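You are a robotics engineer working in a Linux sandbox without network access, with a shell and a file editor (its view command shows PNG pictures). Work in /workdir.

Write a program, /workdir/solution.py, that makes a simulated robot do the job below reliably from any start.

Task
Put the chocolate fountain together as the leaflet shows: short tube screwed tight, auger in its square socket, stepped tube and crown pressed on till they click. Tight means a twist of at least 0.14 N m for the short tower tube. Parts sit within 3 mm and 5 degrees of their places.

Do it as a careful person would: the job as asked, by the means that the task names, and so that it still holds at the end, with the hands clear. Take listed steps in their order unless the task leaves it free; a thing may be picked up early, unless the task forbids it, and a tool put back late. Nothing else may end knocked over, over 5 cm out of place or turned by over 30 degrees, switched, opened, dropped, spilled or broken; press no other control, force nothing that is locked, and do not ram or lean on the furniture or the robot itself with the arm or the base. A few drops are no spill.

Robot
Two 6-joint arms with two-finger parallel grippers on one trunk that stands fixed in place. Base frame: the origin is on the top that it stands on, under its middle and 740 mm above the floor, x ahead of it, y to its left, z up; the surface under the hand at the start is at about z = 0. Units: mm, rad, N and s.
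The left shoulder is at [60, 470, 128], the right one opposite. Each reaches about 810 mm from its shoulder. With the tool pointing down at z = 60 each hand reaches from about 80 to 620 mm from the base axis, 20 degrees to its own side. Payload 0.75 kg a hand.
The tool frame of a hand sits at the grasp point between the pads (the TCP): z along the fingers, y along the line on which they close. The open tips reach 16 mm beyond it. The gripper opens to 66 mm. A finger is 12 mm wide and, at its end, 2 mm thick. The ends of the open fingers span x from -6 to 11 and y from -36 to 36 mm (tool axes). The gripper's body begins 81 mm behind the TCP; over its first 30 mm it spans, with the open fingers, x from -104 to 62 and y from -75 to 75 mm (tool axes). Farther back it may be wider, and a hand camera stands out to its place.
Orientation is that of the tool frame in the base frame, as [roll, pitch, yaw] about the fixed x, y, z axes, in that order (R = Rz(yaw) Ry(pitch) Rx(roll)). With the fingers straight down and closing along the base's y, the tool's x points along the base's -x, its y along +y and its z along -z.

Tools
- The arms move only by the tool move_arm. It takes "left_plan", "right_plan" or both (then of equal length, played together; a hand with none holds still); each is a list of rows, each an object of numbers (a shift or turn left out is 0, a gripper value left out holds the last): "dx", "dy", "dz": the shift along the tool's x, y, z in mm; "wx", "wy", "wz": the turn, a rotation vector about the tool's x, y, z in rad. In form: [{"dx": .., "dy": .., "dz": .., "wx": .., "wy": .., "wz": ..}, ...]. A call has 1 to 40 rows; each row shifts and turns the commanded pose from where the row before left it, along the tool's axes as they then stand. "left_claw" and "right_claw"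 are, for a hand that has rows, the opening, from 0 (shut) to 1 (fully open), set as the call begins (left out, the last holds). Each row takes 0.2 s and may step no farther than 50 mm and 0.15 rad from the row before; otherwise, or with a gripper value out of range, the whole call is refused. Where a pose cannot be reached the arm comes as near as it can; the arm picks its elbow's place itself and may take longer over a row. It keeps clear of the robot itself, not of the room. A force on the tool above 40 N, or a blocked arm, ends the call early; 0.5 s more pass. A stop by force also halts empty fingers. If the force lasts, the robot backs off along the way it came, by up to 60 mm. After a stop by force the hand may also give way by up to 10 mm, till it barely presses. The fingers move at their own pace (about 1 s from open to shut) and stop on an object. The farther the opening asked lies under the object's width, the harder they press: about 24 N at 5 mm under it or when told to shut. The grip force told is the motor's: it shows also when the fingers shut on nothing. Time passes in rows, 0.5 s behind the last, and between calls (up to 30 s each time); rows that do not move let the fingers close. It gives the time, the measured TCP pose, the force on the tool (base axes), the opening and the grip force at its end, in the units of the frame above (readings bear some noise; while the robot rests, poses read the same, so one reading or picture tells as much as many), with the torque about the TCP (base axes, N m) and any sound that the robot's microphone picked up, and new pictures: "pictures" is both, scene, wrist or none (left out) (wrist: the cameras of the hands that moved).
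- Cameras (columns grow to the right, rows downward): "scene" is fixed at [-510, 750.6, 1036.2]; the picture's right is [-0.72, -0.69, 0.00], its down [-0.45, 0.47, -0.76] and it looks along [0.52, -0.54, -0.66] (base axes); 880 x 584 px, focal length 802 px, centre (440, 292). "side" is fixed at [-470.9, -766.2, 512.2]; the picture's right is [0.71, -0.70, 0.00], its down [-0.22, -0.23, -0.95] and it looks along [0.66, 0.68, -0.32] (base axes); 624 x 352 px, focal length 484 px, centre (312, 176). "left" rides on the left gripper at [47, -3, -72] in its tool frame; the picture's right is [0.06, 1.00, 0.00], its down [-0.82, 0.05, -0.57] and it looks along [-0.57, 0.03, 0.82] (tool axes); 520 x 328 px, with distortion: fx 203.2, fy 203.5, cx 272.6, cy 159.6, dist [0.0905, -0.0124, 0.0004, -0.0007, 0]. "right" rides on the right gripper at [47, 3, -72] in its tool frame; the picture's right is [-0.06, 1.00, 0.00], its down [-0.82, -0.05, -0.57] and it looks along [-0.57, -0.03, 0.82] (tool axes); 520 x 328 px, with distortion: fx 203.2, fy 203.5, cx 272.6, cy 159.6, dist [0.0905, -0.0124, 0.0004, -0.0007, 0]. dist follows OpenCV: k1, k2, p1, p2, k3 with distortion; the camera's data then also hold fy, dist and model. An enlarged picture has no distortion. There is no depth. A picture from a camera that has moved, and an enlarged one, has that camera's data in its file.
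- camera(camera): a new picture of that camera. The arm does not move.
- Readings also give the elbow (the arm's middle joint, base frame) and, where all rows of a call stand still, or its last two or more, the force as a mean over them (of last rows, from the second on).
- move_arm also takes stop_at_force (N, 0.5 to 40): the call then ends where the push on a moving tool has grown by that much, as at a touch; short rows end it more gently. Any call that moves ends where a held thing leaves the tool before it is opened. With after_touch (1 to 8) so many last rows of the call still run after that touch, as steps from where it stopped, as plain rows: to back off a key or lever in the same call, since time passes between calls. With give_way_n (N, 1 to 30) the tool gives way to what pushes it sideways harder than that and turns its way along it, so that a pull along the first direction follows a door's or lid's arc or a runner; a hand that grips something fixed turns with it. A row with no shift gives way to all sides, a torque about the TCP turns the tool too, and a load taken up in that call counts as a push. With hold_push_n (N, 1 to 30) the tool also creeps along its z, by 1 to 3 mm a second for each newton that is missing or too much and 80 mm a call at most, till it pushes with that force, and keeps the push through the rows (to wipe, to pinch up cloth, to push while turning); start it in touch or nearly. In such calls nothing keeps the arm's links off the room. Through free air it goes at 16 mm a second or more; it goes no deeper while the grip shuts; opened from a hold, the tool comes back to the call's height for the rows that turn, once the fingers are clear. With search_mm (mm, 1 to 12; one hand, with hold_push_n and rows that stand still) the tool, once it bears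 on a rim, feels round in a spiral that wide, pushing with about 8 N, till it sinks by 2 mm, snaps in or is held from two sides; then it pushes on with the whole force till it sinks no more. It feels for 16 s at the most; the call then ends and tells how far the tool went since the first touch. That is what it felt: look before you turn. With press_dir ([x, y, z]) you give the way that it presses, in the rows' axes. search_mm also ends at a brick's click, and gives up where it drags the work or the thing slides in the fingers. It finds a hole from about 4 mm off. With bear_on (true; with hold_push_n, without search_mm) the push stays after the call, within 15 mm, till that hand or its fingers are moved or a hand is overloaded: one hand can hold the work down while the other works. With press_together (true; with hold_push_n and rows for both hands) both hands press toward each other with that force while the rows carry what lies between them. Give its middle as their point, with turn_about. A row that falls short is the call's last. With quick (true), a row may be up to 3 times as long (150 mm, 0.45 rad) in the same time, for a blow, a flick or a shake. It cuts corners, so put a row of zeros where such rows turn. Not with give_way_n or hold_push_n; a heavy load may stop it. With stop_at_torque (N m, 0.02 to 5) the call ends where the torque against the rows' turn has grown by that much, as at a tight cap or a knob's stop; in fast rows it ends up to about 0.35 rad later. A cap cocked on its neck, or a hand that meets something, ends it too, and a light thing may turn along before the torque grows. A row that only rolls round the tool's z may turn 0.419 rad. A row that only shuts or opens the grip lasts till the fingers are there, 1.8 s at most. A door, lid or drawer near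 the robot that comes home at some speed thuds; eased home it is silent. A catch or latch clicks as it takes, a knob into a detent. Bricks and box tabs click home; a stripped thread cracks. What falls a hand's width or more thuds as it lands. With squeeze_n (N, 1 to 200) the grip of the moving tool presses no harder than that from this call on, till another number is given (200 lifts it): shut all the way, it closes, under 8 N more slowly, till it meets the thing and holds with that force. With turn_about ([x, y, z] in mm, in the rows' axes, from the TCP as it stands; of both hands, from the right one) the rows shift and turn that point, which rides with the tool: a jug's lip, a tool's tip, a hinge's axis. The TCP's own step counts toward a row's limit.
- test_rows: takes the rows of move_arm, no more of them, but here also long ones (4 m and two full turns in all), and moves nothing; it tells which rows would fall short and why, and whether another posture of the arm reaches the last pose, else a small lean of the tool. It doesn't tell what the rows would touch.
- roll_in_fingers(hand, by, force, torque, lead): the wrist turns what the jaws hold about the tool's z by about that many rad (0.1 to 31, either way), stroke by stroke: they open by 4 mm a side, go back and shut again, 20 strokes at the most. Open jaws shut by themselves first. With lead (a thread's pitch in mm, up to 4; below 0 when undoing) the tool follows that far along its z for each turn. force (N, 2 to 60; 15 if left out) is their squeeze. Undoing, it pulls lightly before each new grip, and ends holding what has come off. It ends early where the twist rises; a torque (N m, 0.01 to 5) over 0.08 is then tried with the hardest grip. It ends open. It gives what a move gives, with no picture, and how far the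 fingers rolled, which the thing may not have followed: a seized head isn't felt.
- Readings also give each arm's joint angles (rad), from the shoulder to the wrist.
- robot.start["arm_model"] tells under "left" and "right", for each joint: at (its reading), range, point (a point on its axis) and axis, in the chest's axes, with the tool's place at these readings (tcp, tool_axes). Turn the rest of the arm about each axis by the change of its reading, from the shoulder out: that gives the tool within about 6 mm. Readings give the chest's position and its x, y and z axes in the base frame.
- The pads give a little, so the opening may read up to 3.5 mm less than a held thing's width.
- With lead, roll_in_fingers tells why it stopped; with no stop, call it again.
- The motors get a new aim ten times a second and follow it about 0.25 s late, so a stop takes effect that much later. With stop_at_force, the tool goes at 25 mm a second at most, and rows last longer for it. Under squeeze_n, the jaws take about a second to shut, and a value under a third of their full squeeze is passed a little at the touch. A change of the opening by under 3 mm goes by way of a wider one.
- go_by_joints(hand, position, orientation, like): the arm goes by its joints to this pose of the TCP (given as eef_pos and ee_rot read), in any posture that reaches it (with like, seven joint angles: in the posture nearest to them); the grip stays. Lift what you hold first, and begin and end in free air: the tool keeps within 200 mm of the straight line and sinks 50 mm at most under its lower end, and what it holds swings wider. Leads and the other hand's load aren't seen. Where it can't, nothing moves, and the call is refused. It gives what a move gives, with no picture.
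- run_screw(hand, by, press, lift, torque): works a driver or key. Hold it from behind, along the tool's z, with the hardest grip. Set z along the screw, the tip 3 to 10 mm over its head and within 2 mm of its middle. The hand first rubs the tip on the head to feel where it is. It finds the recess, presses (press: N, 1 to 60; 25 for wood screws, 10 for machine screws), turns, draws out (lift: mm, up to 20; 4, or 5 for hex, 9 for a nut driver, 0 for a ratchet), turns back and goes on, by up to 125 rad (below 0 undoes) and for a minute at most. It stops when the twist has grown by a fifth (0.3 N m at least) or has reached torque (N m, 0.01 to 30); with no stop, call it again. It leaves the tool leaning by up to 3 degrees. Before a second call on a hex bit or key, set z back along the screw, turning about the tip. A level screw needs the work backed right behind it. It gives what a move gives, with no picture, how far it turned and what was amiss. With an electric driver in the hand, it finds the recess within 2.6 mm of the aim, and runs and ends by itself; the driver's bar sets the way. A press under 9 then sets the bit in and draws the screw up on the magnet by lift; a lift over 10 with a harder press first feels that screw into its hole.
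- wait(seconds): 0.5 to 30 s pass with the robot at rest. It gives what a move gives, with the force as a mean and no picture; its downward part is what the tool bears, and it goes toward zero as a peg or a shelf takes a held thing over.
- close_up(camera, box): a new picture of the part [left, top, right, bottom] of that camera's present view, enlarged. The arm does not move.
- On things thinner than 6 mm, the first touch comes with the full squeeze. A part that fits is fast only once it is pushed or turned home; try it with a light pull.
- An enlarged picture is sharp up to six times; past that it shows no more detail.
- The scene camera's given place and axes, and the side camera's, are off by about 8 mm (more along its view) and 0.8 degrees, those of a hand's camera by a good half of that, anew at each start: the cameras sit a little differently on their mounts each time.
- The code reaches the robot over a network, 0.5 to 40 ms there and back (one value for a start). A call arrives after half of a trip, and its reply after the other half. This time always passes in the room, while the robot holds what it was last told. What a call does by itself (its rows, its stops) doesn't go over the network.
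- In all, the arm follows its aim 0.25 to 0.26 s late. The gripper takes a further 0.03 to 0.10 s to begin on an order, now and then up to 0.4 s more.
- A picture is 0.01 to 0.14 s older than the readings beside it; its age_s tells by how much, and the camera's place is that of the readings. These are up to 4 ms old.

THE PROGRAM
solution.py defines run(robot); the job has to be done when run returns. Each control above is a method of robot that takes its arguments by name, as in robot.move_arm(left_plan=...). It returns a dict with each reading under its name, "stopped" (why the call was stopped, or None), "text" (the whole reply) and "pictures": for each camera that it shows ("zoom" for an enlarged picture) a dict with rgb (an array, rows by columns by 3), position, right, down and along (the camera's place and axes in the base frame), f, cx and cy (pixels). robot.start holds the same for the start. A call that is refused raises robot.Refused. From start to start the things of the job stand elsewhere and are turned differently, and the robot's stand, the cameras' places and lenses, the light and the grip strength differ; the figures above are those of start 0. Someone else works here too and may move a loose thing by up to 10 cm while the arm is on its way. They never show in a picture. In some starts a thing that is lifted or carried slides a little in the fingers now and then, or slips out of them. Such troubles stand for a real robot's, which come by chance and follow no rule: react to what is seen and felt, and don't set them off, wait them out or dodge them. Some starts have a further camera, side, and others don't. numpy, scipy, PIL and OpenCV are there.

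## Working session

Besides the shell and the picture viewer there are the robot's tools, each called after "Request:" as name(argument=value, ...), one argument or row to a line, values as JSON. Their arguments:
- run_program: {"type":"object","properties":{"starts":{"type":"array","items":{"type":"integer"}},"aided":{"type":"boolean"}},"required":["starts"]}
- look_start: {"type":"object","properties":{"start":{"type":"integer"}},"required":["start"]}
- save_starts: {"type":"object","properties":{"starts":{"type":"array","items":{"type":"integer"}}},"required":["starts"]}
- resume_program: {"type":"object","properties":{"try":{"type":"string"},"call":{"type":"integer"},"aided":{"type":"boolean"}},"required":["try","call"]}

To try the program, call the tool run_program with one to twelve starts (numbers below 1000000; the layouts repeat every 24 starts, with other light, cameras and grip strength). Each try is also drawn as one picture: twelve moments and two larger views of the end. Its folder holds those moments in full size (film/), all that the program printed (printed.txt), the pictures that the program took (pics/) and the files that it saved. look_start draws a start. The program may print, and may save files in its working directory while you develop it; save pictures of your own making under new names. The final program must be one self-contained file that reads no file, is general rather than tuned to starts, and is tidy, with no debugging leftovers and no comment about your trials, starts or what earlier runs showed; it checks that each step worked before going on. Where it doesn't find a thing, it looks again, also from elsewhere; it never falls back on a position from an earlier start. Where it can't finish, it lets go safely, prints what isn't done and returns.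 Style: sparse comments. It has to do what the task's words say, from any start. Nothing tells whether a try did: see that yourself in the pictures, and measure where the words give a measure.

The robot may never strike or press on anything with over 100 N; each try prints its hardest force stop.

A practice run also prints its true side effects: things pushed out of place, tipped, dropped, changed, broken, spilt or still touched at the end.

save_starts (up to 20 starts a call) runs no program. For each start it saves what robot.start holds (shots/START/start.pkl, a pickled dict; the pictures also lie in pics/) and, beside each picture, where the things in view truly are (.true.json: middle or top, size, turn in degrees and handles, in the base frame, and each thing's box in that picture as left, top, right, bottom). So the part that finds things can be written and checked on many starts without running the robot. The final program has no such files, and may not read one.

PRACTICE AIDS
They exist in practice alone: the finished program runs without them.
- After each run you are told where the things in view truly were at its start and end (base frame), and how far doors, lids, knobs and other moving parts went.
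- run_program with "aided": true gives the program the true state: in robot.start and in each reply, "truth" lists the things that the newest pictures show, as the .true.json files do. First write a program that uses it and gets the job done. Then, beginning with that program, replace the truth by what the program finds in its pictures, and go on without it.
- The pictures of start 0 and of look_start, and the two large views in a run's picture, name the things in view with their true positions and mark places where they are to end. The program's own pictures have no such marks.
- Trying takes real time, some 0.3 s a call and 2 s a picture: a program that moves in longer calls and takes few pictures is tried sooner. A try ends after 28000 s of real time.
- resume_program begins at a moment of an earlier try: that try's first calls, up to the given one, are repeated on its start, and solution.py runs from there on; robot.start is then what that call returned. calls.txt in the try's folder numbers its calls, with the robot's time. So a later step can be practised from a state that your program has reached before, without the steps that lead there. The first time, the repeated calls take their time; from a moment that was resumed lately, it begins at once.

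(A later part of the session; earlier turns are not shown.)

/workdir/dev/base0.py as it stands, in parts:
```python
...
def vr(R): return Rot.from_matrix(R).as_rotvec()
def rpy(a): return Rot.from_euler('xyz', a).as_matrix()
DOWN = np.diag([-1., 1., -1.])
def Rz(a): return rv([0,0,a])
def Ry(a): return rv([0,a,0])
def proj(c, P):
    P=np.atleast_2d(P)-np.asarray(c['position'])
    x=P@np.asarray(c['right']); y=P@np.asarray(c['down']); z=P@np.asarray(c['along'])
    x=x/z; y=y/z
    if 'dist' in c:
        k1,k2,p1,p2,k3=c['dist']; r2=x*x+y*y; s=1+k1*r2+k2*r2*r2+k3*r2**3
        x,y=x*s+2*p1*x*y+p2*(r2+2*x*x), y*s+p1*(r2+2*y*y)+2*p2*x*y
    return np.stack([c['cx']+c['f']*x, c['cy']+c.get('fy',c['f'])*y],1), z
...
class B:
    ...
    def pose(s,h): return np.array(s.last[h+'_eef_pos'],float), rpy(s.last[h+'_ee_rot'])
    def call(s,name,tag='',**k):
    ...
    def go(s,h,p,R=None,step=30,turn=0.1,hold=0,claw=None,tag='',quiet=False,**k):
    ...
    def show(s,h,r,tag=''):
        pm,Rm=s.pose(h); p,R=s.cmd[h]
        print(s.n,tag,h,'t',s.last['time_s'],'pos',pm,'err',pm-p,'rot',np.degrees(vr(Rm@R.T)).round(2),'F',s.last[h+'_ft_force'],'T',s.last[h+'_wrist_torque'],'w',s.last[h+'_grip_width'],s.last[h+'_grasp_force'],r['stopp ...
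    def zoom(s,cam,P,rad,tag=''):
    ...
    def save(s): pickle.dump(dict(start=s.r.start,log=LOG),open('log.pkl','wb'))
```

```bash
cd /workdir; ls runs/003_start9; head -90 runs/003_start9/printed.txt | cut -c1-200
cat > dev/mont.py <<'EOF'
import sys, cv2, numpy as np
def mont(ims, out, cols=3, w=440, h=None, labels=None):
    h=h or int(w*ims[0].shape[0]/ims[0].shape[1])
    T=[]
    for i,im in enumerate(ims):
        s=min(w/im.shape[1],h/im.shape[0]); t=np.zeros((h,w,3),np.uint8)
        r=cv2.resize(im,None,fx=s,fy=s,interpolation=cv2.INTER_AREA if s<1 else cv2.INTER_CUBIC)[:h,:w]; t[:r.shape[0],:r.shape[1]]=r
        if labels: cv2.putText(t,str(labels[i]),(3,14),0,0.45,(0,255,255),1)
        T.append(t)
    while len(T)%cols: T.append(np.zeros_like(T[0]))
    cv2.imwrite(out,np.vstack([np.hstack(T[i:i+cols]) for i in range(0,len(T),cols)]))
if __name__=='__main__':
    out,cols,w=sys.argv[1],int(sys.argv[2]),int(sys.argv[3])
    mont([cv2.imread(f) for f in sys.argv[4:]],out,cols,w,labels=[f.split('/')[-1][:-4] for f in sys.argv[4:]])
EOF
cd runs/003_start9/pics; python3 ../../../dev/mont.py /tmp/m.png 2 700 001_zoom.png 002_zoom.png 003_zoom.png 005_zoom.png 013_zoom.png 014_zoom.png; python3 ../../../dev/mont.py /tmp/m2.png 2 700 016_zoom.png 017_zoom.png 018_zoom.png 019_zoom.png 010_zoom.png 012_zoom.png
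```

```text
calls.txt
film
film.png
log.pkl
pics
printed.txt
solution.py
taken
22  right t 1.8 pos [ 312.7 -278.2  289.9] err [-0.3 -0.2  0. ] rot [-0.    0.11  0.  ] F [-2.2, -0.4, -1.3] T [-0.04, -0.18, -0.05] w 66.0 0.1 None
time_s: 1.8
left_eef_pos: [396.5, 471.2, 283.6]
left_ee_rot: [-3.139, -0.019, 3.14]
left_ft_force: [-0.3, -0.6, 0.0]
left_mean force: [-0.56, -0.91, -0.22]
left_wrist_torque: [0.09, 0.01, 0.09]
left_grip_width: 66.0
left_grasp_force: 0.0
left_joint angles: [-0.005, -0.049, 0.0, 1.442, 0.003, 1.768, -0.007]
left_elbow: [105.0, 470.1, 430.9]
right_eef_pos: [312.7, -278.2, 289.9]
right_ee_rot: [-3.129, -0.016, -3.138]
right_ft_force: [-2.2, -0.4, -1.3]
right_mean force: [-2.08, -1.53, -2.3]
right_wrist_torque: [-0.04, -0.18, -0.05]
right_grip_width: 66.0
right_grasp_force: 0.1
right_joint angles: [0.649, -0.11, 0.0, 1.491, 0.0, 1.78, 0.644]
right_elbow: [81.0, -454.2, 433.1]
right joints allow a turn about the tool's z of: [2.269, -3.665]
chest position: [0.1, -0.0, 128.1]
chest axes: [[1.0, 0.0, 0.0], [0.0, 1.0, 0.0], [0.0, 0.0, 1.0]]
23 (0, 0, 20) right t 2.5 pos [ 310.6 -279.9  307.9] err [-2.1 -1.7 -2. ] rot [-0.    0.11  0.  ] F [-6.2, -3.8, -6.4] T [-0.02, -0.13, -0.07] w 66.0 0.0 None
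24 (0, 0, 0) right t 3.2 pos [ 314.2 -277.4  290.2] err [1.5 0.8 0.3] rot [-0.    0.11  0.  ] F [6.6, 4.4, 5.6] T [-0.12, 0.01, -0.04] w 66.0 0.1 None
25 (20, 0, 0) right t 4.0 pos [ 330.6 -278.8  288.7] err [-2.1 -0.6 -1.2] rot [-0.    0.17 -0.11] F [-7.2, -4.2, -6.6] T [0.01, -0.1, -0.15] w 66.0 0.1 None
26 (0, 0, 0) right t 4.7 pos [ 316.1 -277.8  288. ] err [ 3.4  0.4 -1.9] rot [-0.06  0.29  0.06] F [7.8, 4.6, 6.1] T [-0.12, 0.04, 0.09] w 66.0 0.1 None
27 (0, 20, 0) right t 5.4 pos [ 312.2 -260.5  288.4] err [-0.5 -2.3 -1.5] rot [-0.06  0.23  0.12] F [-6.6, -5.9, -6.2] T [-0.02, -0.13, 0.1] w 66.0 0.0 None
28 (0, 0, 0) right t 6.1 pos [ 313.9 -275.2  288.9] err [ 1.2  3.  -1. ] rot [-0.12  0.29 -0.18] F [7.2, 6.1, 5.1] T [-0.06, 0.06, -0.16] w 66.0 0.1 None
29 (1, 0, 0) right t 6.8 pos [ 313.8 -275.4  288.6] err [ 0.1  2.8 -1.3] rot [-0.12  0.29 -0.11] F [5.0, 5.1, 3.4] T [-0.08, 0.01, -0.13] w 66.0 0.1 None
30 (2, 0, 0) right t 7.6 pos [ 314.6 -276.4  288.5] err [-0.1  1.8 -1.4] rot [-0.12  0.29 -0.11] F [3.9, 4.2, 3.4] T [-0.06, 0.07, -0.09] w 66.0 0.1 None
31 (3, 0, 0) right t 8.3 pos [ 315.1 -277.3  288.5] err [-0.6  0.9 -1.4] rot [-0.12  0.29 -0.11] F [0.8, 1.9, 1.5] T [-0.03, -0.03, -0.13] w 66.0 0.1 None
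32 (4, 0, 0) right t 9.0 pos [ 315.5 -278.2  288.6] err [-1.2  0.  -1.3] rot [-0.12  0.29 -0.11] F [-2.0, -0.3, -2.6] T [-0.05, -0.05, -0.15] w 66.0 0.0 None
33 (5, 0, 0) right t 9.7 pos [ 315.9 -278.7  288.7] err [-1.8 -0.5 -1.2] rot [-0.12  0.29 -0.11] F [-5.4, -2.9, -4.4] T [-0.01, -0.08, -0.15] w 66.0 0.1 None
34 (6, 0, 0) right t 10.4 pos [ 316.6 -278.6  289.3] err [-2.1 -0.4 -0.6] rot [-0.    0.23 -0.11] F [-6.6, -3.8, -6.4] T [-0.02, -0.09, -0.14] w 66.0 0.0 None
35 (7, 0, 0) right t 11.2 pos [ 317.  -278.7  289.1] err [-2.7 -0.5 -0.8] rot [-0.    0.23 -0.11] F [-6.9, -3.2, -5.3] T [-0.02, -0.03, -0.13] w 66.0 0.1 None
36 (8, 0, 0) right t 11.9 pos [ 317.4 -279.   289.3] err [-3.3 -0.8 -0.6] rot [-0.    0.23 -0.11] F [-6.5, -2.7, -5.8] T [-0.09, 0.01, -0.11] w 66.0 0.0 None
37 (7, 0, 0) right t 12.6 pos [ 317.5 -279.   289.3] err [-2.2 -0.8 -0.6] rot [-0.    0.23 -0.11] F [-6.8, -4.1, -5.5] T [-0.04, 0.02, -0.12] w 66.0 0.0 None
38 (6, 0, 0) right t 13.3 pos [ 317.5 -278.9  289.4] err [-1.2 -0.7 -0.5] rot [-0.    0.23 -0.11] F [-3.3, -1.9, -3.0] T [-0.09, 0.03, -0.08] w 66.0 0.0 None
39 (5, 0, 0) right t 14.1 pos [ 317.6 -278.9  289.5] err [-0.1 -0.7 -0.4] rot [-0.    0.23 -0.11] F [-0.1, -0.3, -0.2] T [-0.06, 0.01, -0.01] w 66.0 0.0 None
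40 (4, 0, 0) right t 14.8 pos [ 317.6 -278.8  289.5] err [ 0.9 -0.6 -0.4] rot [-0.    0.23 -0.11] F [1.3, 0.5, -0.4] T [-0.1, 0.04, 0.0] w 66.0 0.0 None
41 (3, 0, 0) right t 15.5 pos [ 317.5 -278.8  289.5] err [ 1.8 -0.6 -0.4] rot [-0.    0.23 -0.11] F [3.6, 2.9, 3.2] T [-0.08, 0.07, -0.01] w 66.0 0.1 None
42 (2, 0, 0) right t 16.2 pos [ 317.4 -278.9  289.2] err [ 2.7 -0.7 -0.7] rot [-0.    0.29 -0.11] F [8.2, 5.1, 5.6] T [-0.11, 0.04, 0.1] w 66.0 0.0 None
43 (1, 0, 0) right t 16.9 pos [ 316.7 -278.3  288.2] err [ 3.  -0.1 -1.7] rot [-0.06  0.34  0.  ] F [7.3, 4.0, 5.4] T [-0.11, 0.04, 0.1] w 66.0 0.1 None
44 (0, 0, 0) right t 17.6 pos [ 315.5 -278.4  288.2] err [ 2.8 -0.2 -1.7] rot [-0.06  0.34  0.  ] F [8.9, 5.1, 5.5] T [-0.13, 0.04, 0.12] w 66.0 0.0 None
45 (0, 1, 0) right t 18.4 pos [ 315.1 -278.   288.2] err [ 2.4 -0.8 -1.7] rot [-0.06  0.34  0.  ] F [8.7, 4.0, 4.6] T [-0.04, 0.04, 0.11] w 66.0 0.2 None
46 (0, 2, 0) right t 19.1 pos [ 314.6 -277.5  288.3] err [ 1.9 -1.3 -1.6] rot [-0.06  0.34  0.  ] F [5.3, 2.5, 1.7] T [-0.07, 0.03, 0.11] w 66.0 0.1 None
47 (0, 3, 0) right t 19.8 pos [ 313.9 -276.5  288.3] err [ 1.2 -1.3 -1.6] rot [-0.06  0.34  0.  ] F [2.3, -0.9, 0.7] T [-0.05, 0.03, 0.1] w 66.0 0.0 None
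48 (0, 4, 0) right t 20.5 pos [ 313.9 -276.4  288.3] err [ 1.2 -2.2 -1.6] rot [-0.06  0.34  0.  ] F [-1.5, -2.7, -3.7] T [-0.05, -0.05, 0.15] w 66.0 0.0 None
49 (0, 5, 0) right t 21.2 pos [ 313.4 -275.4  288.4] err [ 0.7 -2.2 -1.5] rot [-0.06  0.34  0.  ] F [-1.2, -2.2, -2.9] T [0.0, -0.02, 0.12] w 66.0 0.0 None
50 (0, 6, 0) right t 22.0 pos [ 312.3 -274.1  288.6] err [-0.4 -1.9 -1.3] rot [-0.06  0.34  0.12] F [-3.6, -4.7, -4.8] T [0.0, -0.07, 0.08] w 66.0 0.1 None
51 (0, 7, 0) right t 22.7 pos [ 312.  -273.7  288.7] err [-0.7 -2.5 -1.2] rot [-0.06  0.34  0.  ] F [-4.8, -5.1, -6.5] T [0.03, -0.08, 0.1] w 66.0 0.1 None
52 (0, 8, 0) right t 23.4 pos [ 312.2 -273.   289.1] err [-0.5 -2.8 -0.8] rot [0.06 0.17 0.11] F [-5.7, -6.5, -6.1] T [0.02, -0.12, 0.12] w 66.0 0.0 None
53 (0, 7, 0) right t 24.1 pos [ 312.2 -272.9  289.2] err [-0.5 -1.7 -0.7] rot [0.06 0.17 0.11] F [-1.0, -2.1, -2.0] T [-0.04, -0.03, 0.08] w 66.0 0.1 None
54 (0, 6, 0) right t 24.8 pos [ 312.2 -272.9  289.3] err [-0.5 -0.7 -0.6] rot [0.06 0.17 0.11] F [-1.2, 0.0, 0.2] T [-0.06, 0.0, 0.01] w 66.0 0.1 None
55 (0, 5, 0) right t 25.6 pos [ 312.2 -272.9  289.3] err [-0.5  0.3 -0.6] rot [0.06 0.17 0.11] F [-0.6, 0.5, -0.3] T [-0.05, 0.0, 0.0] w 66.0 0.1 None
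56 (0, 4, 0) right t 26.3 pos [ 312.2 -272.9  289.3] err [-0.5  1.3 -0.6] rot [0.06 0.17 0.11] F [1.5, 3.0, 2.6] T [-0.06, 0.01, -0.11] w 66.0 0.0 None
57 (0, 3, 0) right t 27.0 pos [ 313.  -273.5  289.3] err [ 0.3  1.7 -0.6] rot [ 0.06  0.17 -0.  ] F [4.0, 4.5, 3.7] T [-0.02, 0.01, -0.15] w 66.0 0.0 None
58 (0, 2, 0) right t 27.7 pos [ 312.9 -273.5  289.3] err [ 0.2  2.7 -0.6] rot [ 0.06  0.17 -0.  ] F [4.0, 4.1, 3.2] T [-0.06, 0.0, -0.13] w 66.0 0.1 None
59 (0, 1, 0) right t 28.4 pos [ 313.4 -274.7  288.7] err [ 0.7  2.5 -1.2] rot [-0.    0.29 -0.  ] F [6.3, 6.2, 4.0] T [-0.06, 0.08, -0.16] w 66.0 0.1 None
60 (0, 0, 0) right t 29.1 pos [ 314.  -276.   288.2] err [ 1.3  2.2 -1.7] rot [-0.06  0.29 -0.11] F [7.2, 6.1, 6.5] T [-0.06, 0.05, -0.14] w 66.0 0.0 None
61 (0, 0, 1) right t 29.9 pos [ 313.8 -276.5  288.4] err [ 1.1  1.7 -2.5] rot [-0.06  0.4  -0.11] F [6.0, 4.5, 2.3] T [0.04, -0.08, -0.11] w 66.0 0.0 None
62 (0, 0, 2) right t 30.6 pos [ 312.9 -276.9  288.1] err [ 0.2  1.3 -3.8] rot [-0.17  0.57 -0.11] F [0.0, 1.9, -2.5] T [0.05, -0.13, -0.14] w 66.0 0.0 None
63 (0, 0, 3) right t 31.3 pos [ 312.2 -277.5  288.6] err [-0.5  0.7 -4.3] rot [-0.4   0.69 -0.11] F [-1.8, 0.5, -4.4] T [0.02, -0.13, -0.12] w 66.0 0.0 None
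64 (0, 0, 4) right t 32.0 pos [ 312.2 -277.5  289.6] err [-0.5  0.7 -4.3] rot [-0.29  0.69 -0.11] F [-1.9, -1.1, -5.8] T [0.04, -0.07, -0.13] w 66.0 0.0 None
65 (0, 0, 5) right t 32.7 pos [ 312.2 -277.6  291.3] err [-0.5  0.6 -3.6] rot [-0.29  0.63 -0.11] F [-3.6, -1.6, -6.4] T [0.06, -0.11, -0.09] w 66.0 0.2 None
66 (0, 0, 6) right t 33.4 pos [ 312.1 -277.6  292.3] err [-0.6  0.6 -3.6] rot [-0.29  0.63 -0.11] F [-2.5, -1.5, -5.6] T [0.06, -0.12, -0.11] w 66.0 0.2 None
67 (0, 0, 7) right t 34.2 pos [ 312.  -277.6  293.4] err [-0.7  0.6 -3.5] rot [-0.17  0.63 -0.11] F [-3.1, -1.9, -5.7] T [0.03, -0.12, -0.12] w 66.0 0.0 None
68 (0, 0, 8) right t 34.9 pos [ 311.8 -277.8  294.6] err [-0.9  0.4 -3.3] rot [-0.17  0.52 -0.11] F [-3.6, -1.1, -7.3] T [0.03, -0.06, -0.11] w 66.0 0.0 None
69 (0, 0, 7) right t 35.6 pos [ 311.8 -277.8  294.7] err [-0.9  0.4 -2.2] rot [-0.17  0.52 -0.11] F [-1.3, -0.4, -2.7] T [-0.08, 0.06, -0.12] w 66.0 0.1 None
70 (0, 0, 6) right t 36.3 pos [ 312.3 -277.5  294.8] err [-0.4  0.7 -1.1] rot [-0.06  0.4  -0.11] F [0.0, 1.6, -0.6] T [-0.07, 0.09, -0.11] w 66.0 0.0 None
71 (0, 0, 5) right t 37.0 pos [ 313.1 -277.1  294.8] err [ 0.4  1.1 -0.1] rot [ 0.06  0.23 -0.12] F [3.8, 3.5, 3.7] T [-0.09, 0.04, -0.15] w 66.0 0.1 None
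72 (0, 0, 4) right t 37.8 pos [ 313.6 -276.8  294.7] err [0.9 1.4 0.8] rot [ 0.11  0.11 -0.12] F [3.8, 5.5, 4.5] T [-0.08, 0.07, -0.15] w 66.0 0.0 None
73 (0, 0, 3) right t 38.5 pos [ 313.5 -277.   293. ] err [0.8 1.2 0.1] rot [ 0.11  0.23 -0.12] F [5.7, 4.3, 5.7] T [-0.07, 0.07, -0.07] w 66.0 0.1 None
74 (0, 0, 2) right t 39.2 pos [ 313.5 -277.   292.1] err [0.8 1.2 0.2] rot [ 0.06  0.23 -0.12] F [5.6, 4.7, 5.2] T [-0.07, 0.05, -0.1] w 66.0 0.0 None
75 (0, 0, 1) right t 39.9 pos [ 313.3 -276.7  290.9] err [0.6 1.5 0. ] rot [ 0.06  0.23 -0.12] F [7.4, 4.9, 5.4] T [-0.08, 0.05, -0.05] w 66.0 0.1 None
76 (0, 0, 0) right t 40.6 pos [ 313.6 -276.9  289.6] err [ 0.9  1.3 -0.3] rot [-0.    0.29 -0.11] F [6.8, 4.5, 4.3] T [-0.11, 0.05, -0.05] w 66.0 0.0 None
right hand would fall short: row 1 (row 1: joint 5 at its end (1 is at the shoulder); short by 294.0 mm and 0.0 rad; no clear posture reaches the last pose from here)
```

View /tmp/m.png

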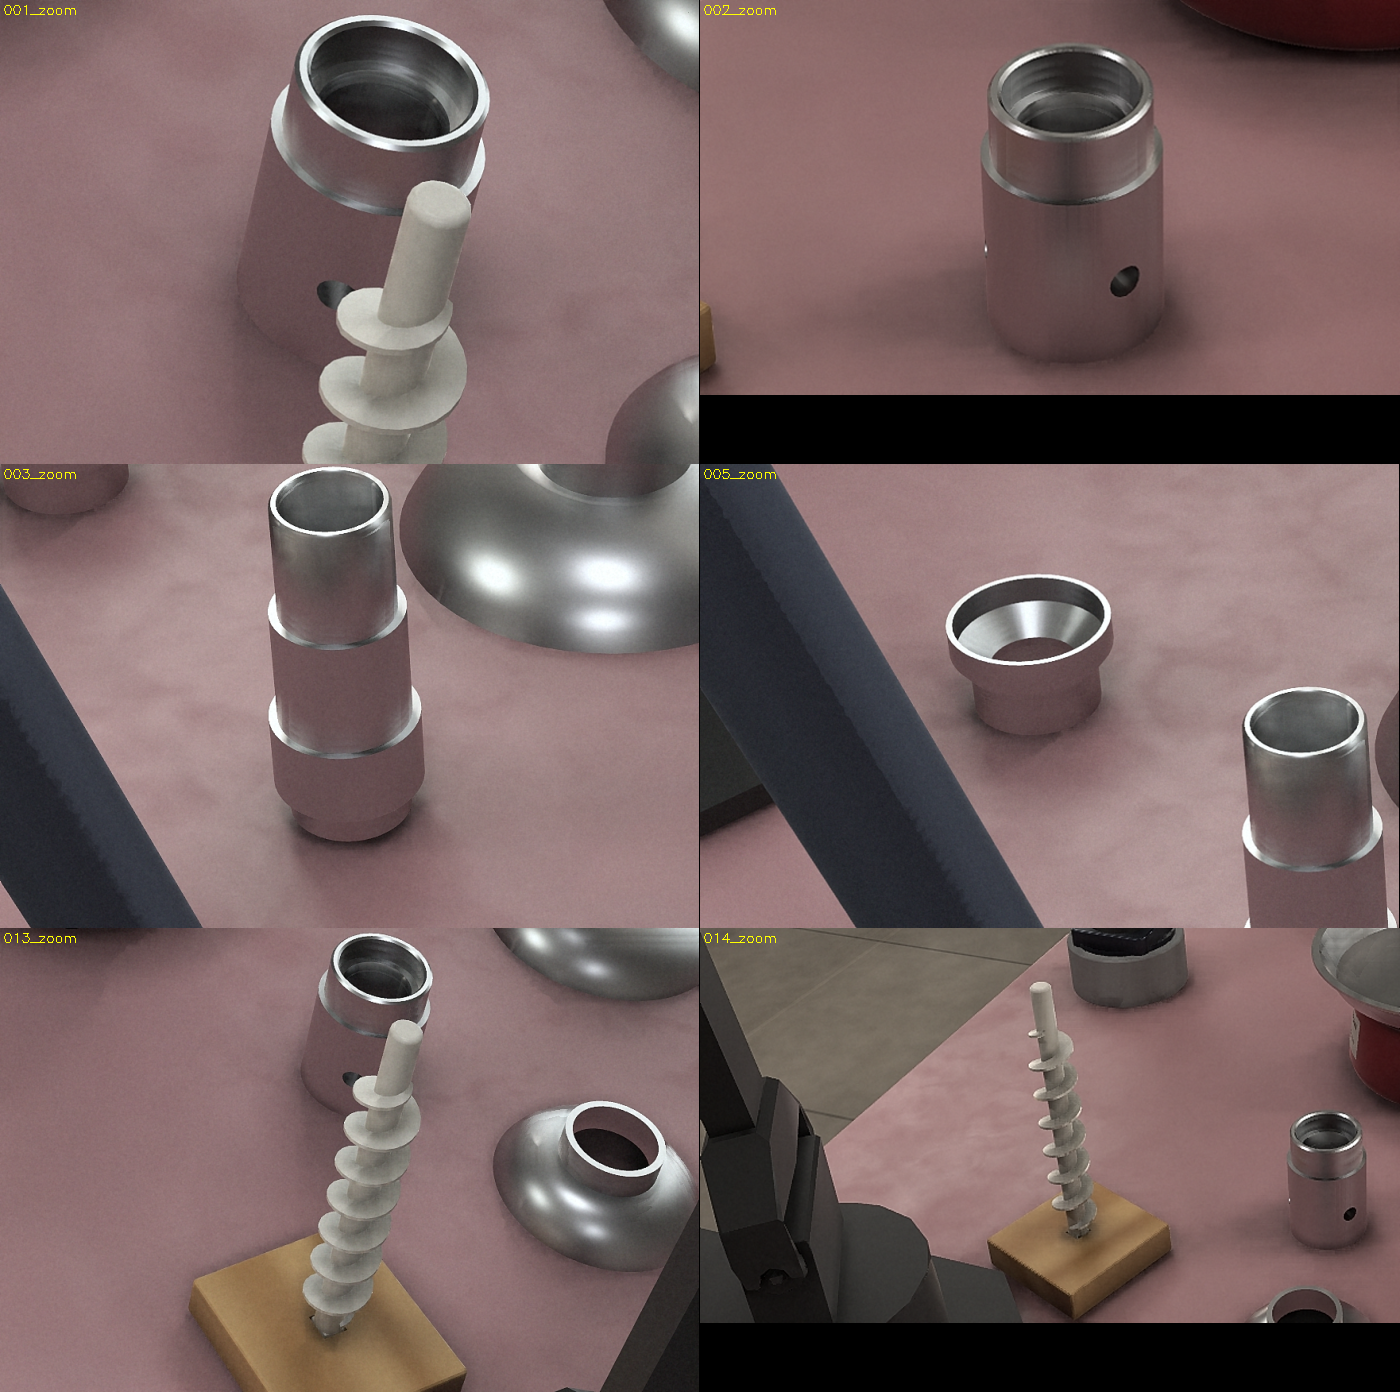

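View /tmp/m2.png

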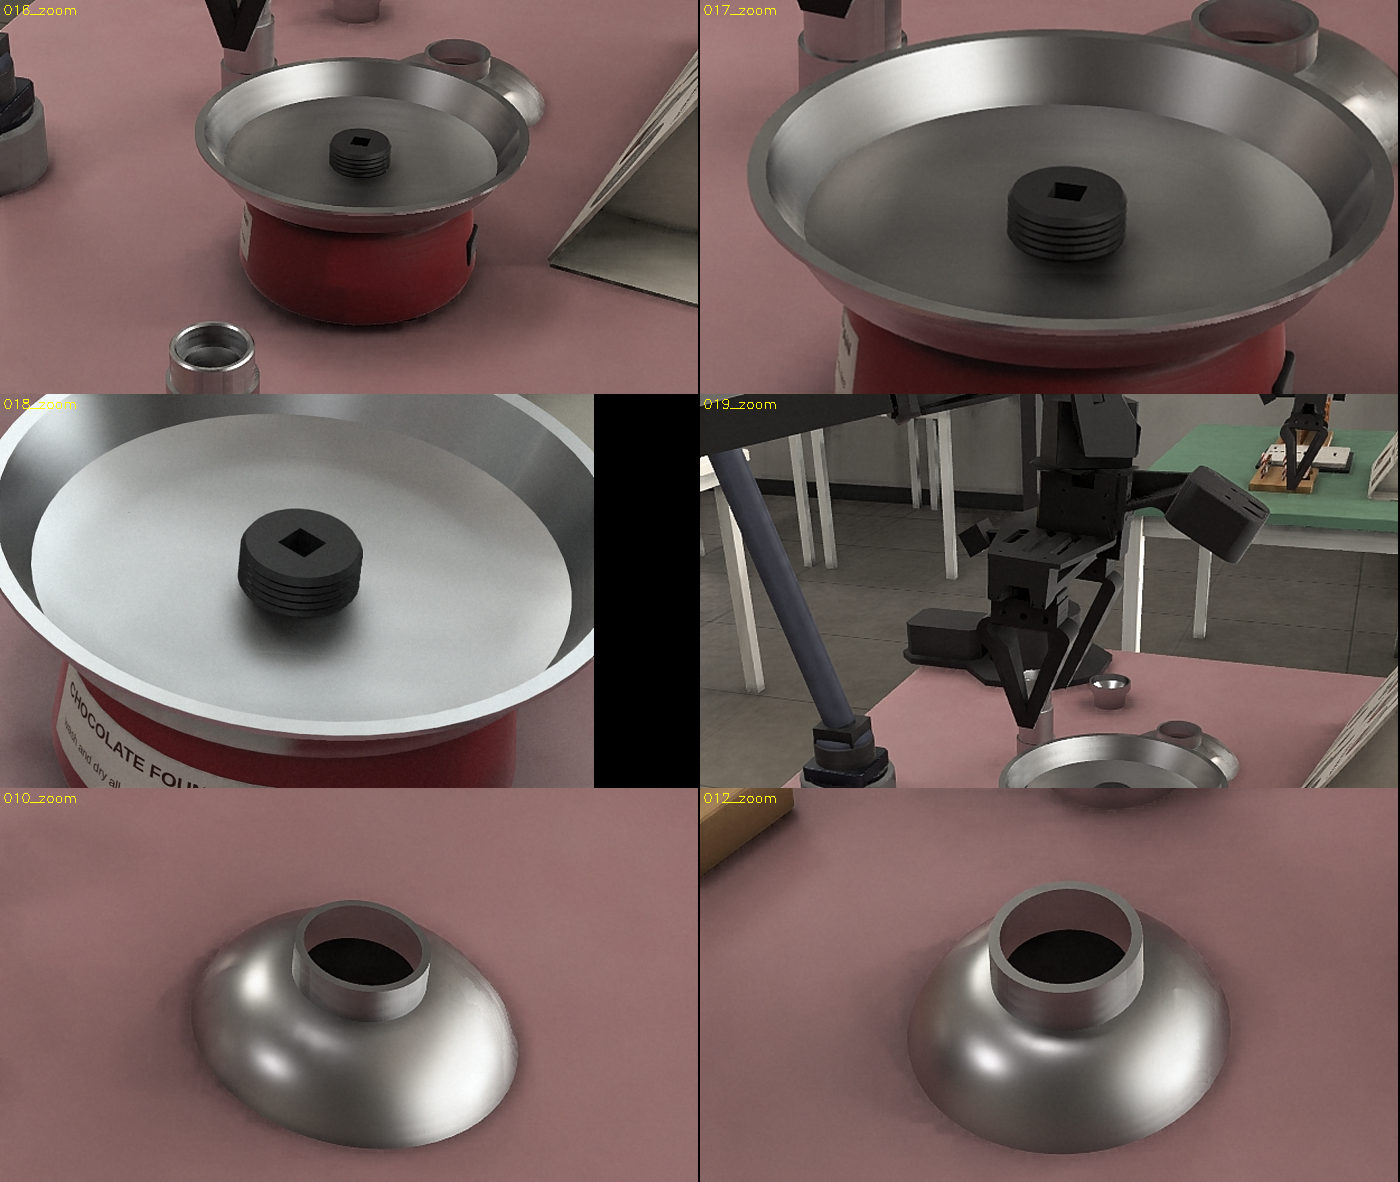

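```bash
cd /workdir/dev; cat >> base0.py <<'EOF'
def ori(az,pitch=0.,roll=0.): return Rz(az)@Ry(-pitch)@DOWN@Rz(roll)
class Kin:
    def __init__(s,start,h):
        m=start['arm_model'][h]; k=[0,1,3,4,5,6]
        C=np.array(start['chest axes']).T; c=np.array(start['chest position'])
        s.q0=np.array(m['at'])[k]; s.lim=np.array(m['range'])[k]
        s.pt=np.array(m['point'])[k]@C.T+c; s.ax=np.array(m['axis'])[k]@C.T; s.ax/=np.linalg.norm(s.ax,axis=1)[:,None]
        s.p0=C@np.array(m['tcp'])+c; s.R0=Rot.from_matrix(C@np.array(m['tool_axes']).T).as_matrix()
    def fk(s,q):
        R=np.eye(3); t=np.zeros(3); pts=[]; axs=[]
        Rs=Rot.from_rotvec(s.ax*(q-s.q0)[:,None]).as_matrix()
        for i in range(6):
            pts.append(R@s.pt[i]+t); axs.append(R@s.ax[i])
            t=t+R@(s.pt[i]-Rs[i]@s.pt[i]); R=R@Rs[i]
        return R@s.p0+t,R@s.R0,np.array(pts),np.array(axs)
    def ik(s,p,R,q=None):
        q=s.q0.copy() if q is None else np.array(q,float)
        for it in range(60):
            p1,R1,pts,axs=s.fk(q); e=np.r_[(p-p1)/200,vr(R@R1.T)]
            if np.abs(e).max()<1e-4: break
            J=np.vstack([np.cross(axs,p1-pts).T/200,axs.T])
            d=np.linalg.solve(J.T@J+1e-3*np.eye(6),J.T@e); q=q+d*min(1,0.4/np.abs(d).max())
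        ok=np.abs(e).max()<2e-3 and (q>s.lim[:,0]+0.03).all() and (q<s.lim[:,1]-0.03).all()
        return q,ok
def qof(st,h): return np.array(st[h+'_joint angles'])[[0,1,3,4,5,6]]
EOF
cat > /tmp/t.py <<'EOF'
exec(open('/workdir/dev/base0.py').read())
L=pickle.load(open('/workdir/runs/003_start9/log.pkl','rb'))
st=L['start']
d0=pickle.load(open('/workdir/shots/0/start.pkl','rb'))
for h in('left','right'):
    K=Kin(st,h)
    p,R,_,_=K.fk(qof(d0,h)); print(h,p-d0[h+'_eef_pos'],np.degrees(vr(R@rpy(d0[h+'_ee_rot']).T)))
    c=st['pictures'][h]; R=rpy(st[h+'_ee_rot']); print(R.T@(c['position']-st[h+'_eef_pos']), R.T@np.array([c['right'],c['down'],c['along']]).T)
K=Kin(st,'right')
for rad in (200,250,300,400,484,528,573,620):
    out=[]
    for th in (-20,0,15,30,45,60,75,90):
        zs=[z for z in range(0,600,10) if K.ik(np.array([60+rad,-470,z]),ori(0,np.radians(th)),[0,0,1.2,0,1.0,0])[1]]
        out.append(f'{th}:{min(zs)}-{max(zs)}' if zs else f'{th}:-')
    print(rad,out)
EOF
python3 /tmp/t.py
```

```text
left [ 0.213  0.033 -0.081] [ 0.065 -0.03  -0.068]
[ 48.157  -2.414 -70.896] [[ 0.059 -0.817 -0.574]
 [ 0.998  0.047  0.035]
 [-0.001 -0.575  0.818]]
right [ 0.592 -0.182  0.206] [ 0.045  0.002 -0.109]
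[ 47.786   2.873 -71.08 ] [[-0.06  -0.817 -0.574]
 [ 0.998 -0.05  -0.033]
 [-0.002 -0.575  0.818]]
200 ['-20:0-310', '0:0-390', '15:0-460', '30:0-520', '45:50-580', '60:110-590', '75:160-590', '90:210-590']
250 ['-20:0-310', '0:0-400', '15:0-460', '30:0-530', '45:0-580', '60:0-590', '75:140-590', '90:190-590']
300 ['-20:0-310', '0:0-390', '15:0-460', '30:0-520', '45:0-570', '60:0-590', '75:0-590', '90:100-590']
400 ['-20:0-260', '0:0-360', '15:0-420', '30:0-480', '45:0-530', '60:0-590', '75:0-590', '90:0-590']
484 ['-20:0-170', '0:0-290', '15:0-360', '30:0-420', '45:0-480', '60:0-540', '75:0-590', '90:0-590']
528 ['-20:0-40', '0:0-220', '15:0-310', '30:0-380', '45:0-450', '60:0-520', '75:0-580', '90:0-590']
573 ['-20:-', '0:0-120', '15:0-240', '30:0-330', '45:0-410', '60:0-480', '75:0-540', '90:0-590']
620 ['-20:-', '0:-', '15:0-140', '30:0-260', '45:0-350', '60:0-430', '75:0-500', '90:0-560']
```

```bash
cd /workdir/dev; cat >> base0.py <<'EOF'
SH={'left':np.array([60,470.]),'right':np.array([60,-470.])}
def azof(h,p): d=np.array(p[:2])-SH[h]; return np.arctan2(d[1],d[0])
def seed(h,p,roll): return np.array([azof(h,p)*(-1 if h=='left' else 1),0,1.2,0,1.0,-roll if h=='left' else roll])
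def jgo(b,h,q1,tag='',hold=1,**k):
    K=b.K[h]; q0,_=K.ik(*b.cmd[h],qof(b.last,h))
    n=1
    while True:
        P=[K.fk(q0+(q1-q0)*i/n)[:2] for i in range(n+1)]
        if max(max(np.linalg.norm(P[i+1][0]-P[i][0])/35,np.linalg.norm(vr(P[i][1].T@P[i+1][1]))/0.13) for i in range(n))<1: break
        n+=1
    rows=sum([b.rows(h,p,R,n=1) for p,R in P[1:]],[])+[{'dx':0.}]*hold
    while rows:
        r=b.call('move_arm',tag,**{h+'_plan':rows[:40]},**k); rows=rows[40:]
        if r['stopped']: break
    b.show(h,r,tag); print('   q',qof(b.last,h),'want',q1)
    return r
def hcam(b,h,p,R):
    s0=b.r.start; R0=rpy(s0[h+'_ee_rot']); c0=s0['pictures'][h]; c=dict(c0); M=R@R0.T
    c['position']=p+M@(c0['position']-np.array(s0[h+'_eef_pos']))
    for a in('right','down','along'): c[a]=M@c0[a]
    return c
EOF
cat > e2.py <<'EOF'
def run(robot):
    b=B(robot); b.K={h:Kin(robot.start,h) for h in('left','right')}
    rng=np.random.default_rng(1)
    try:
        T=b.truth; base=np.array(T['fountain base']['centre']); base[2]=95
        def park(h):
            p=np.r_[SH[h]+[250,0],330]; jgo(b,h,b.K[h].ik(p,ori(0,0),seed(h,p,0))[0],'park')
        for h in('left','right'):
            p,R=b.pose(h); b.go(h,[p[0],p[1],max(p[2],280)],ori(0,0)@Ry(0.0) if h=='right' else R); park(h)
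        for h in('right','left'):
            Q=[]
            while len(Q)<30:
                p=np.r_[base[:2]+[rng.uniform(-170,80),rng.uniform(-30,330)*(1 if h=='left' else -1)],rng.uniform(250,420)]
                roll=rng.choice([0,0,0,1.2,-1.2,2.8,-2.8]); pitch=np.radians(rng.uniform(-15,60)); az=azof(h,p)+rng.choice([0,0,rng.uniform(-.5,.5)])
                R=ori(az,pitch,roll); q,ok=b.K[h].ik(p,R,seed(h,p,roll))
                if not ok or q[4]<0.4: continue
                uv,z=proj(hcam(b,h,p,R),base)
                if z[0]>0 and 170<uv[0,0]<380 and 50<uv[0,1]<200: Q.append(q)
            Q.sort(key=lambda q:q[5])
            for q in Q:
                jgo(b,h,q,'cal'); b.call('camera','cal',camera=h); b.zoom(h,base,125,'calz')
            park(h)
            for n,t in T.items():
                c=np.array(t['centre'])
                if 'leaflet' in n or 'stand' in n or 'base' in n or (c[1]>0)!=(h=='left'): continue
                for pitch,back,z in((-20,0,235),(15,110,235)):
                    az=azof(h,c); p=np.r_[c[:2]-back*np.array([np.cos(az),np.sin(az)]),z+(40 if 'auger' in n else 0)]
                    q,ok=b.K[h].ik(p,ori(az,np.radians(pitch)),seed(h,p,0))
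                    if not ok: print('no',n,pitch); continue
                    jgo(b,h,q,n); b.call('camera',n,camera=h); b.zoom(h,c,max(t['size'])*0.7,n+' z')
            park(h)
    finally: b.save()
EOF
cat base0.py e2.py > ../solution.py
```

```text
(no output)
```

Request:
run_program(
  starts=[0,9],
  aided=true,
)

```text
start 0: the program ran to its end; ended at 185 s after 227 calls; force stops 0; side effects: none; picture: runs/004_start0/film.png
truly, at the start (base frame, mm): fountain auger middle [132.0, -268.0, 101.0], turned -108.0 degrees; large fountain tier middle [355.0, 213.0, 21.0], turned 3.0 degrees; middle fountain tier middle [275.0, -200.0, 19.0], turned -163.0 degrees; small fountain tier middle [431.0, -436.0, 17.0], turned 7.0 degrees; short tower tube middle [445.0, -221.0, 38.0], turned 94.0 degrees; stepped tower tube middle [112.0, -58.0, 56.0], turned -27.0 degrees; fountain crown middle [95.0, 254.0, 16.0], turned 42.0 degrees; fountain base middle [300.0, 0.0, 52.0], turned -90.0 degrees; fountain leaflet middle [562.0, 207.0, 133.0], turned -92.0 degrees; auger stand middle [132.0, -268.0, 11.0], turned -108.0 degrees
truly, at the end (base frame, mm): fountain auger middle [132.0, -268.0, 101.0], turned -108.0 degrees; large fountain tier middle [355.0, 213.0, 21.0], turned 3.0 degrees; middle fountain tier middle [275.0, -200.0, 19.0], turned -163.0 degrees; small fountain tier middle [431.0, -436.0, 17.0], turned 7.0 degrees; short tower tube middle [445.0, -221.0, 38.0], turned 94.0 degrees; stepped tower tube middle [112.0, -58.0, 56.0], turned -27.0 degrees; fountain crown middle [95.0, 254.0, 16.0], turned 42.0 degrees; auger stand middle [132.0, -268.0, 11.0], turned -108.0 degrees; fountain leaflet middle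 [562.0, 207.0, 133.0], turned -92.0 degrees
 [3.8, -4.5, 4.1] T [0.17, 0.11, -0.04] w 66.0 0.0 None
   q [ 0.998 -0.632  2.337  0.019  0.445  2.78 ] want [ 0.996 -0.625  2.295  0.001  0.483  2.798]
205 cal left t 164.6 pos [212.5 150.6 268.8] err [ -1.581   5.948 -15.233] rot [-0.28 -0.19  0.32] F [-3.4, 5.2, -5.1] T [-0.13, -0.08, 0.03] w 66.0 0.1 None
   q [ 1.127 -0.536  2.185 -0.007  0.59   2.806] want [ 1.128 -0.514  2.118  0.001  0.641  2.798]
208 cal left t 166.8 pos [322.5  -6.6 275.8] err [ -4.118   3.656 -12.6  ] rot [-0.05  0.08 -0.32] F [-8.2, 12.5, -7.6] T [-0.08, -0.1, 0.03] w 66.0 0.1 None
   q [ 1.07   0.295  1.11  -0.005  1.189  2.812] want [ 1.067  0.329  1.019 -0.008  1.248  2.814]
211 cal left t 168.8 pos [155.6  28.  353.4] err [ -1.315  -0.499 -14.941] rot [ 0.08 -0.25 -0.11] F [2.4, -11.4, 7.0] T [-0.11, -0.04, -0.12] w 66.0 0.1 None
   q [ 1.386  0.     1.253 -0.065  1.321  2.904] want [ 1.38   0.019  1.178 -0.057  1.376  2.898]
214 park left t 173.4 pos [310.5 472.3 315.4] err [  0.518   2.3   -14.597] rot [-1.18  0.11  0.21] F [7.1, -0.3, 6.2] T [-0.03, -0.1, 0.13] w 66.0 0.1 None
   q [-0.026 -0.318  1.606  0.021  1.857 -0.016] want [ 0.001 -0.305  1.545  0.     1.903 -0.   ]
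215 large fountain tier left t 176.2 pos [353.2 216.  223.6] err [ -1.799   2.999 -11.399] rot [-0.58  0.2   0.27] F [-8.9, 9.7, -5.8] T [-0.09, -0.07, -0.09] w 66.0 0.1 None
   q [ 0.71   0.34   1.162  0.009  1.986 -0.003] want [ 0.717  0.362  1.091  0.     2.038 -0.001]
218 large fountain tier left t 178.0 pos [269.5 285.4 223.3] err [ -2.56    0.144 -11.7  ] rot [-0.64  0.16  0.07] F [4.8, -5.7, 4.0] T [0.14, 0.01, 0.05] w 66.0 0.0 None
   q [ 0.716 -0.438  2.039  0.01   1.274  0.   ] want [ 0.717 -0.427  1.991  0.     1.317 -0.001]
221 fountain crown left t 180.4 pos [ 93.8 258.2 221.6] err [ -1.2   4.2 -13.4] rot [-0.63 -0.41  0.1 ] F [0.8, 7.6, -5.4] T [-0.14, 0.1, -0.08] w 66.0 0.1 None
   q [ 1.415 -0.257  1.904 -0.003  1.831  0.007] want [ 1.41  -0.236  1.844 -0.     1.883 -0.001]
224 fountain crown left t 182.2 pos [ 75.9 363.9 223.7] err [ -1.505   1.316 -11.299] rot [-0.92 -0.52 -0.1 ] F [2.2, -1.3, 5.9] T [0.12, 0.07, -0.12] w 66.0 0.1 None
   q [ 1.463 -1.066  2.33  -0.021  1.599  0.045] want [ 1.408 -1.033  2.281  0.001  1.632 -0.003]
227 park left t 185.4 pos [306.  472.1 312.4] err [ -3.982   2.1   -17.597] rot [-1.41  0.29 -0.49] F [-6.0, -0.8, -7.4] T [0.0, -0.1, -0.13] w 66.0 0.0 None
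   q [-0.028 -0.332  1.628  0.024  1.852 -0.03 ] want [ 0.001 -0.305  1.545  0.     1.903 -0.   ]

start 9: the program ran to its end; ended at 168 s after 227 calls; force stops 0; side effects: none; picture: runs/004_start9/film.png
truly, at the start (base frame, mm): fountain auger middle [135.0, -332.0, 101.0], turned -111.0 degrees; large fountain tier middle [315.0, 212.0, 21.0], turned 80.0 degrees; middle fountain tier middle [458.0, -283.0, 19.0], turned -86.0 degrees; small fountain tier middle [297.0, -368.0, 17.0], turned 71.0 degrees; short tower tube middle [272.0, -257.0, 38.0], turned 174.0 degrees; stepped tower tube middle [159.0, 159.0, 56.0], turned -27.0 degrees; fountain crown middle [197.0, 358.0, 16.0], turned -79.0 degrees; auger stand middle [135.0, -332.0, 11.0], turned -111.0 degrees; fountain base middle [300.0, -50.0, 52.0], turned -90.0 degrees; fountain leaflet middle [557.0, 174.0, 133.0], turned -102.0 degrees
truly, at the end (base frame, mm): fountain auger middle [135.0, -332.0, 101.0], turned -111.0 degrees; large fountain tier middle [315.0, 212.0, 21.0], turned 80.0 degrees; middle fountain tier middle [458.0, -283.0, 19.0], turned -86.0 degrees; small fountain tier middle [297.0, -368.0, 17.0], turned 71.0 degrees; short tower tube middle [272.0, -257.0, 38.0], turned 174.0 degrees; stepped tower tube middle [159.0, 159.0, 56.0], turned -27.0 degrees; fountain crown middle [197.0, 358.0, 16.0], turned -79.0 degrees; auger stand middle [135.0, -332.0, 11.0], turned -111.0 degrees
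[-8.4, 17.6, -10.4] T [-0.05, -0.09, 0.02] w 66.0 0.1 None
   q [ 1.121  0.567  0.648 -0.028  1.4    2.81 ] want [ 1.108  0.563  0.635 -0.007  1.398  2.813]
205 cal left t 148.6 pos [156.5 -28.6 353.6] err [ -0.415  -7.102 -14.738] rot [ 1.64 -1.06 -0.26] F [3.3, -14.5, 8.2] T [-0.06, -0.03, -0.17] w 66.0 0.1 None
   q [ 1.412  0.241  0.923 -0.08   1.435  2.892] want [ 1.398  0.215  0.916 -0.055  1.442  2.892]
208 park left t 153.6 pos [312.1 468.  330.3] err [ 2.118 -2.     0.303] rot [ 0.09 -0.12  0.09] F [7.2, -1.8, 6.4] T [0.01, -0.1, 0.16] w 66.0 0.1 None
   q [ 0.009 -0.3    1.539 -0.002  1.901  0.009] want [ 0.001 -0.306  1.545  0.     1.903 -0.001]
209 large fountain tier left t 156.4 pos [314.2 213.  233.8] err [-0.799  0.999 -1.199] rot [ 0.71 -0.48  0.25] F [-7.4, 8.1, -5.0] T [-0.11, -0.1, 0.09] w 66.0 0.1 None
   q [ 0.796  0.246  1.269 -0.012  1.981  0.009] want [ 0.792  0.25   1.259 -0.     1.982 -0.001]
212 large fountain tier left t 158.2 pos [237.1 288.6 235.1] err [-0.574 -1.636  0.1  ] rot [ 0.76 -0.62  0.18] F [2.8, -5.8, 4.2] T [0.1, 0.02, 0.11] w 66.0 0.1 None
   q [ 0.817 -0.522  2.058 -0.024  1.346  0.028] want [ 0.791 -0.524  2.06   0.     1.344 -0.001]
215 stepped tower tube left t 160.1 pos [159.3 160.1 230.4] err [ 0.3    1.099 -4.599] rot [ 1.11 -1.03 -0.26] F [-2.7, 9.4, -4.3] T [-0.16, 0.03, 0.0] w 66.0 0.1 None
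   q [ 1.272  0.122  1.452 -0.019  1.929  0.005] want [ 1.263  0.119  1.439 -0.     1.933 -0.001]
218 stepped tower tube left t 161.9 pos [124.7 263.4 232.5] err [-0.933 -0.419 -2.5  ] rot [ 0.93 -0.9  -0.16] F [1.4, -5.5, 4.8] T [0.09, 0.1, 0.03] w 66.0 0.1 None
   q [ 1.292 -0.644  2.14  -0.028  1.395  0.023] want [ 1.263 -0.65   2.137  0.     1.393 -0.001]
221 fountain crown left t 164.1 pos [193.8 358.3 232.6] err [-3.2  0.3 -2.4] rot [ 0.59 -0.34 -0.49] F [-4.9, 3.8, -5.1] T [-0.08, -0.09, -0.11] w 66.0 0.1 None
   q [ 0.702 -0.382  1.981 -0.009  1.894  0.009] want [ 0.686 -0.375  1.967 -0.     1.899 -0.001]
224 fountain crown left t 166.1 pos [111.9 428.1 235. ] err [0.064 0.479 0.005] rot [ 0.36 -1.35 -0.22] F [-1.0, -2.2, 4.4] T [0.12, 0.04, 0.13] w 66.0 0.0 None
   q [ 0.956 -1.19   2.304 -0.093  1.766  0.234] want [ 0.685 -1.18   2.301  0.     1.76  -0.002]
227 park left t 168.4 pos [306.5 472.8 328.8] err [-3.482  2.8   -1.197] rot [ 0.21 -0.23  0.09] F [-5.8, 2.0, -7.0] T [-0.06, -0.1, -0.14] w 66.0 0.1 None
   q [-0.009 -0.321  1.562 -0.003  1.899 -0.007] want [ 0.001 -0.306  1.545  0.     1.903 -0.001]
```

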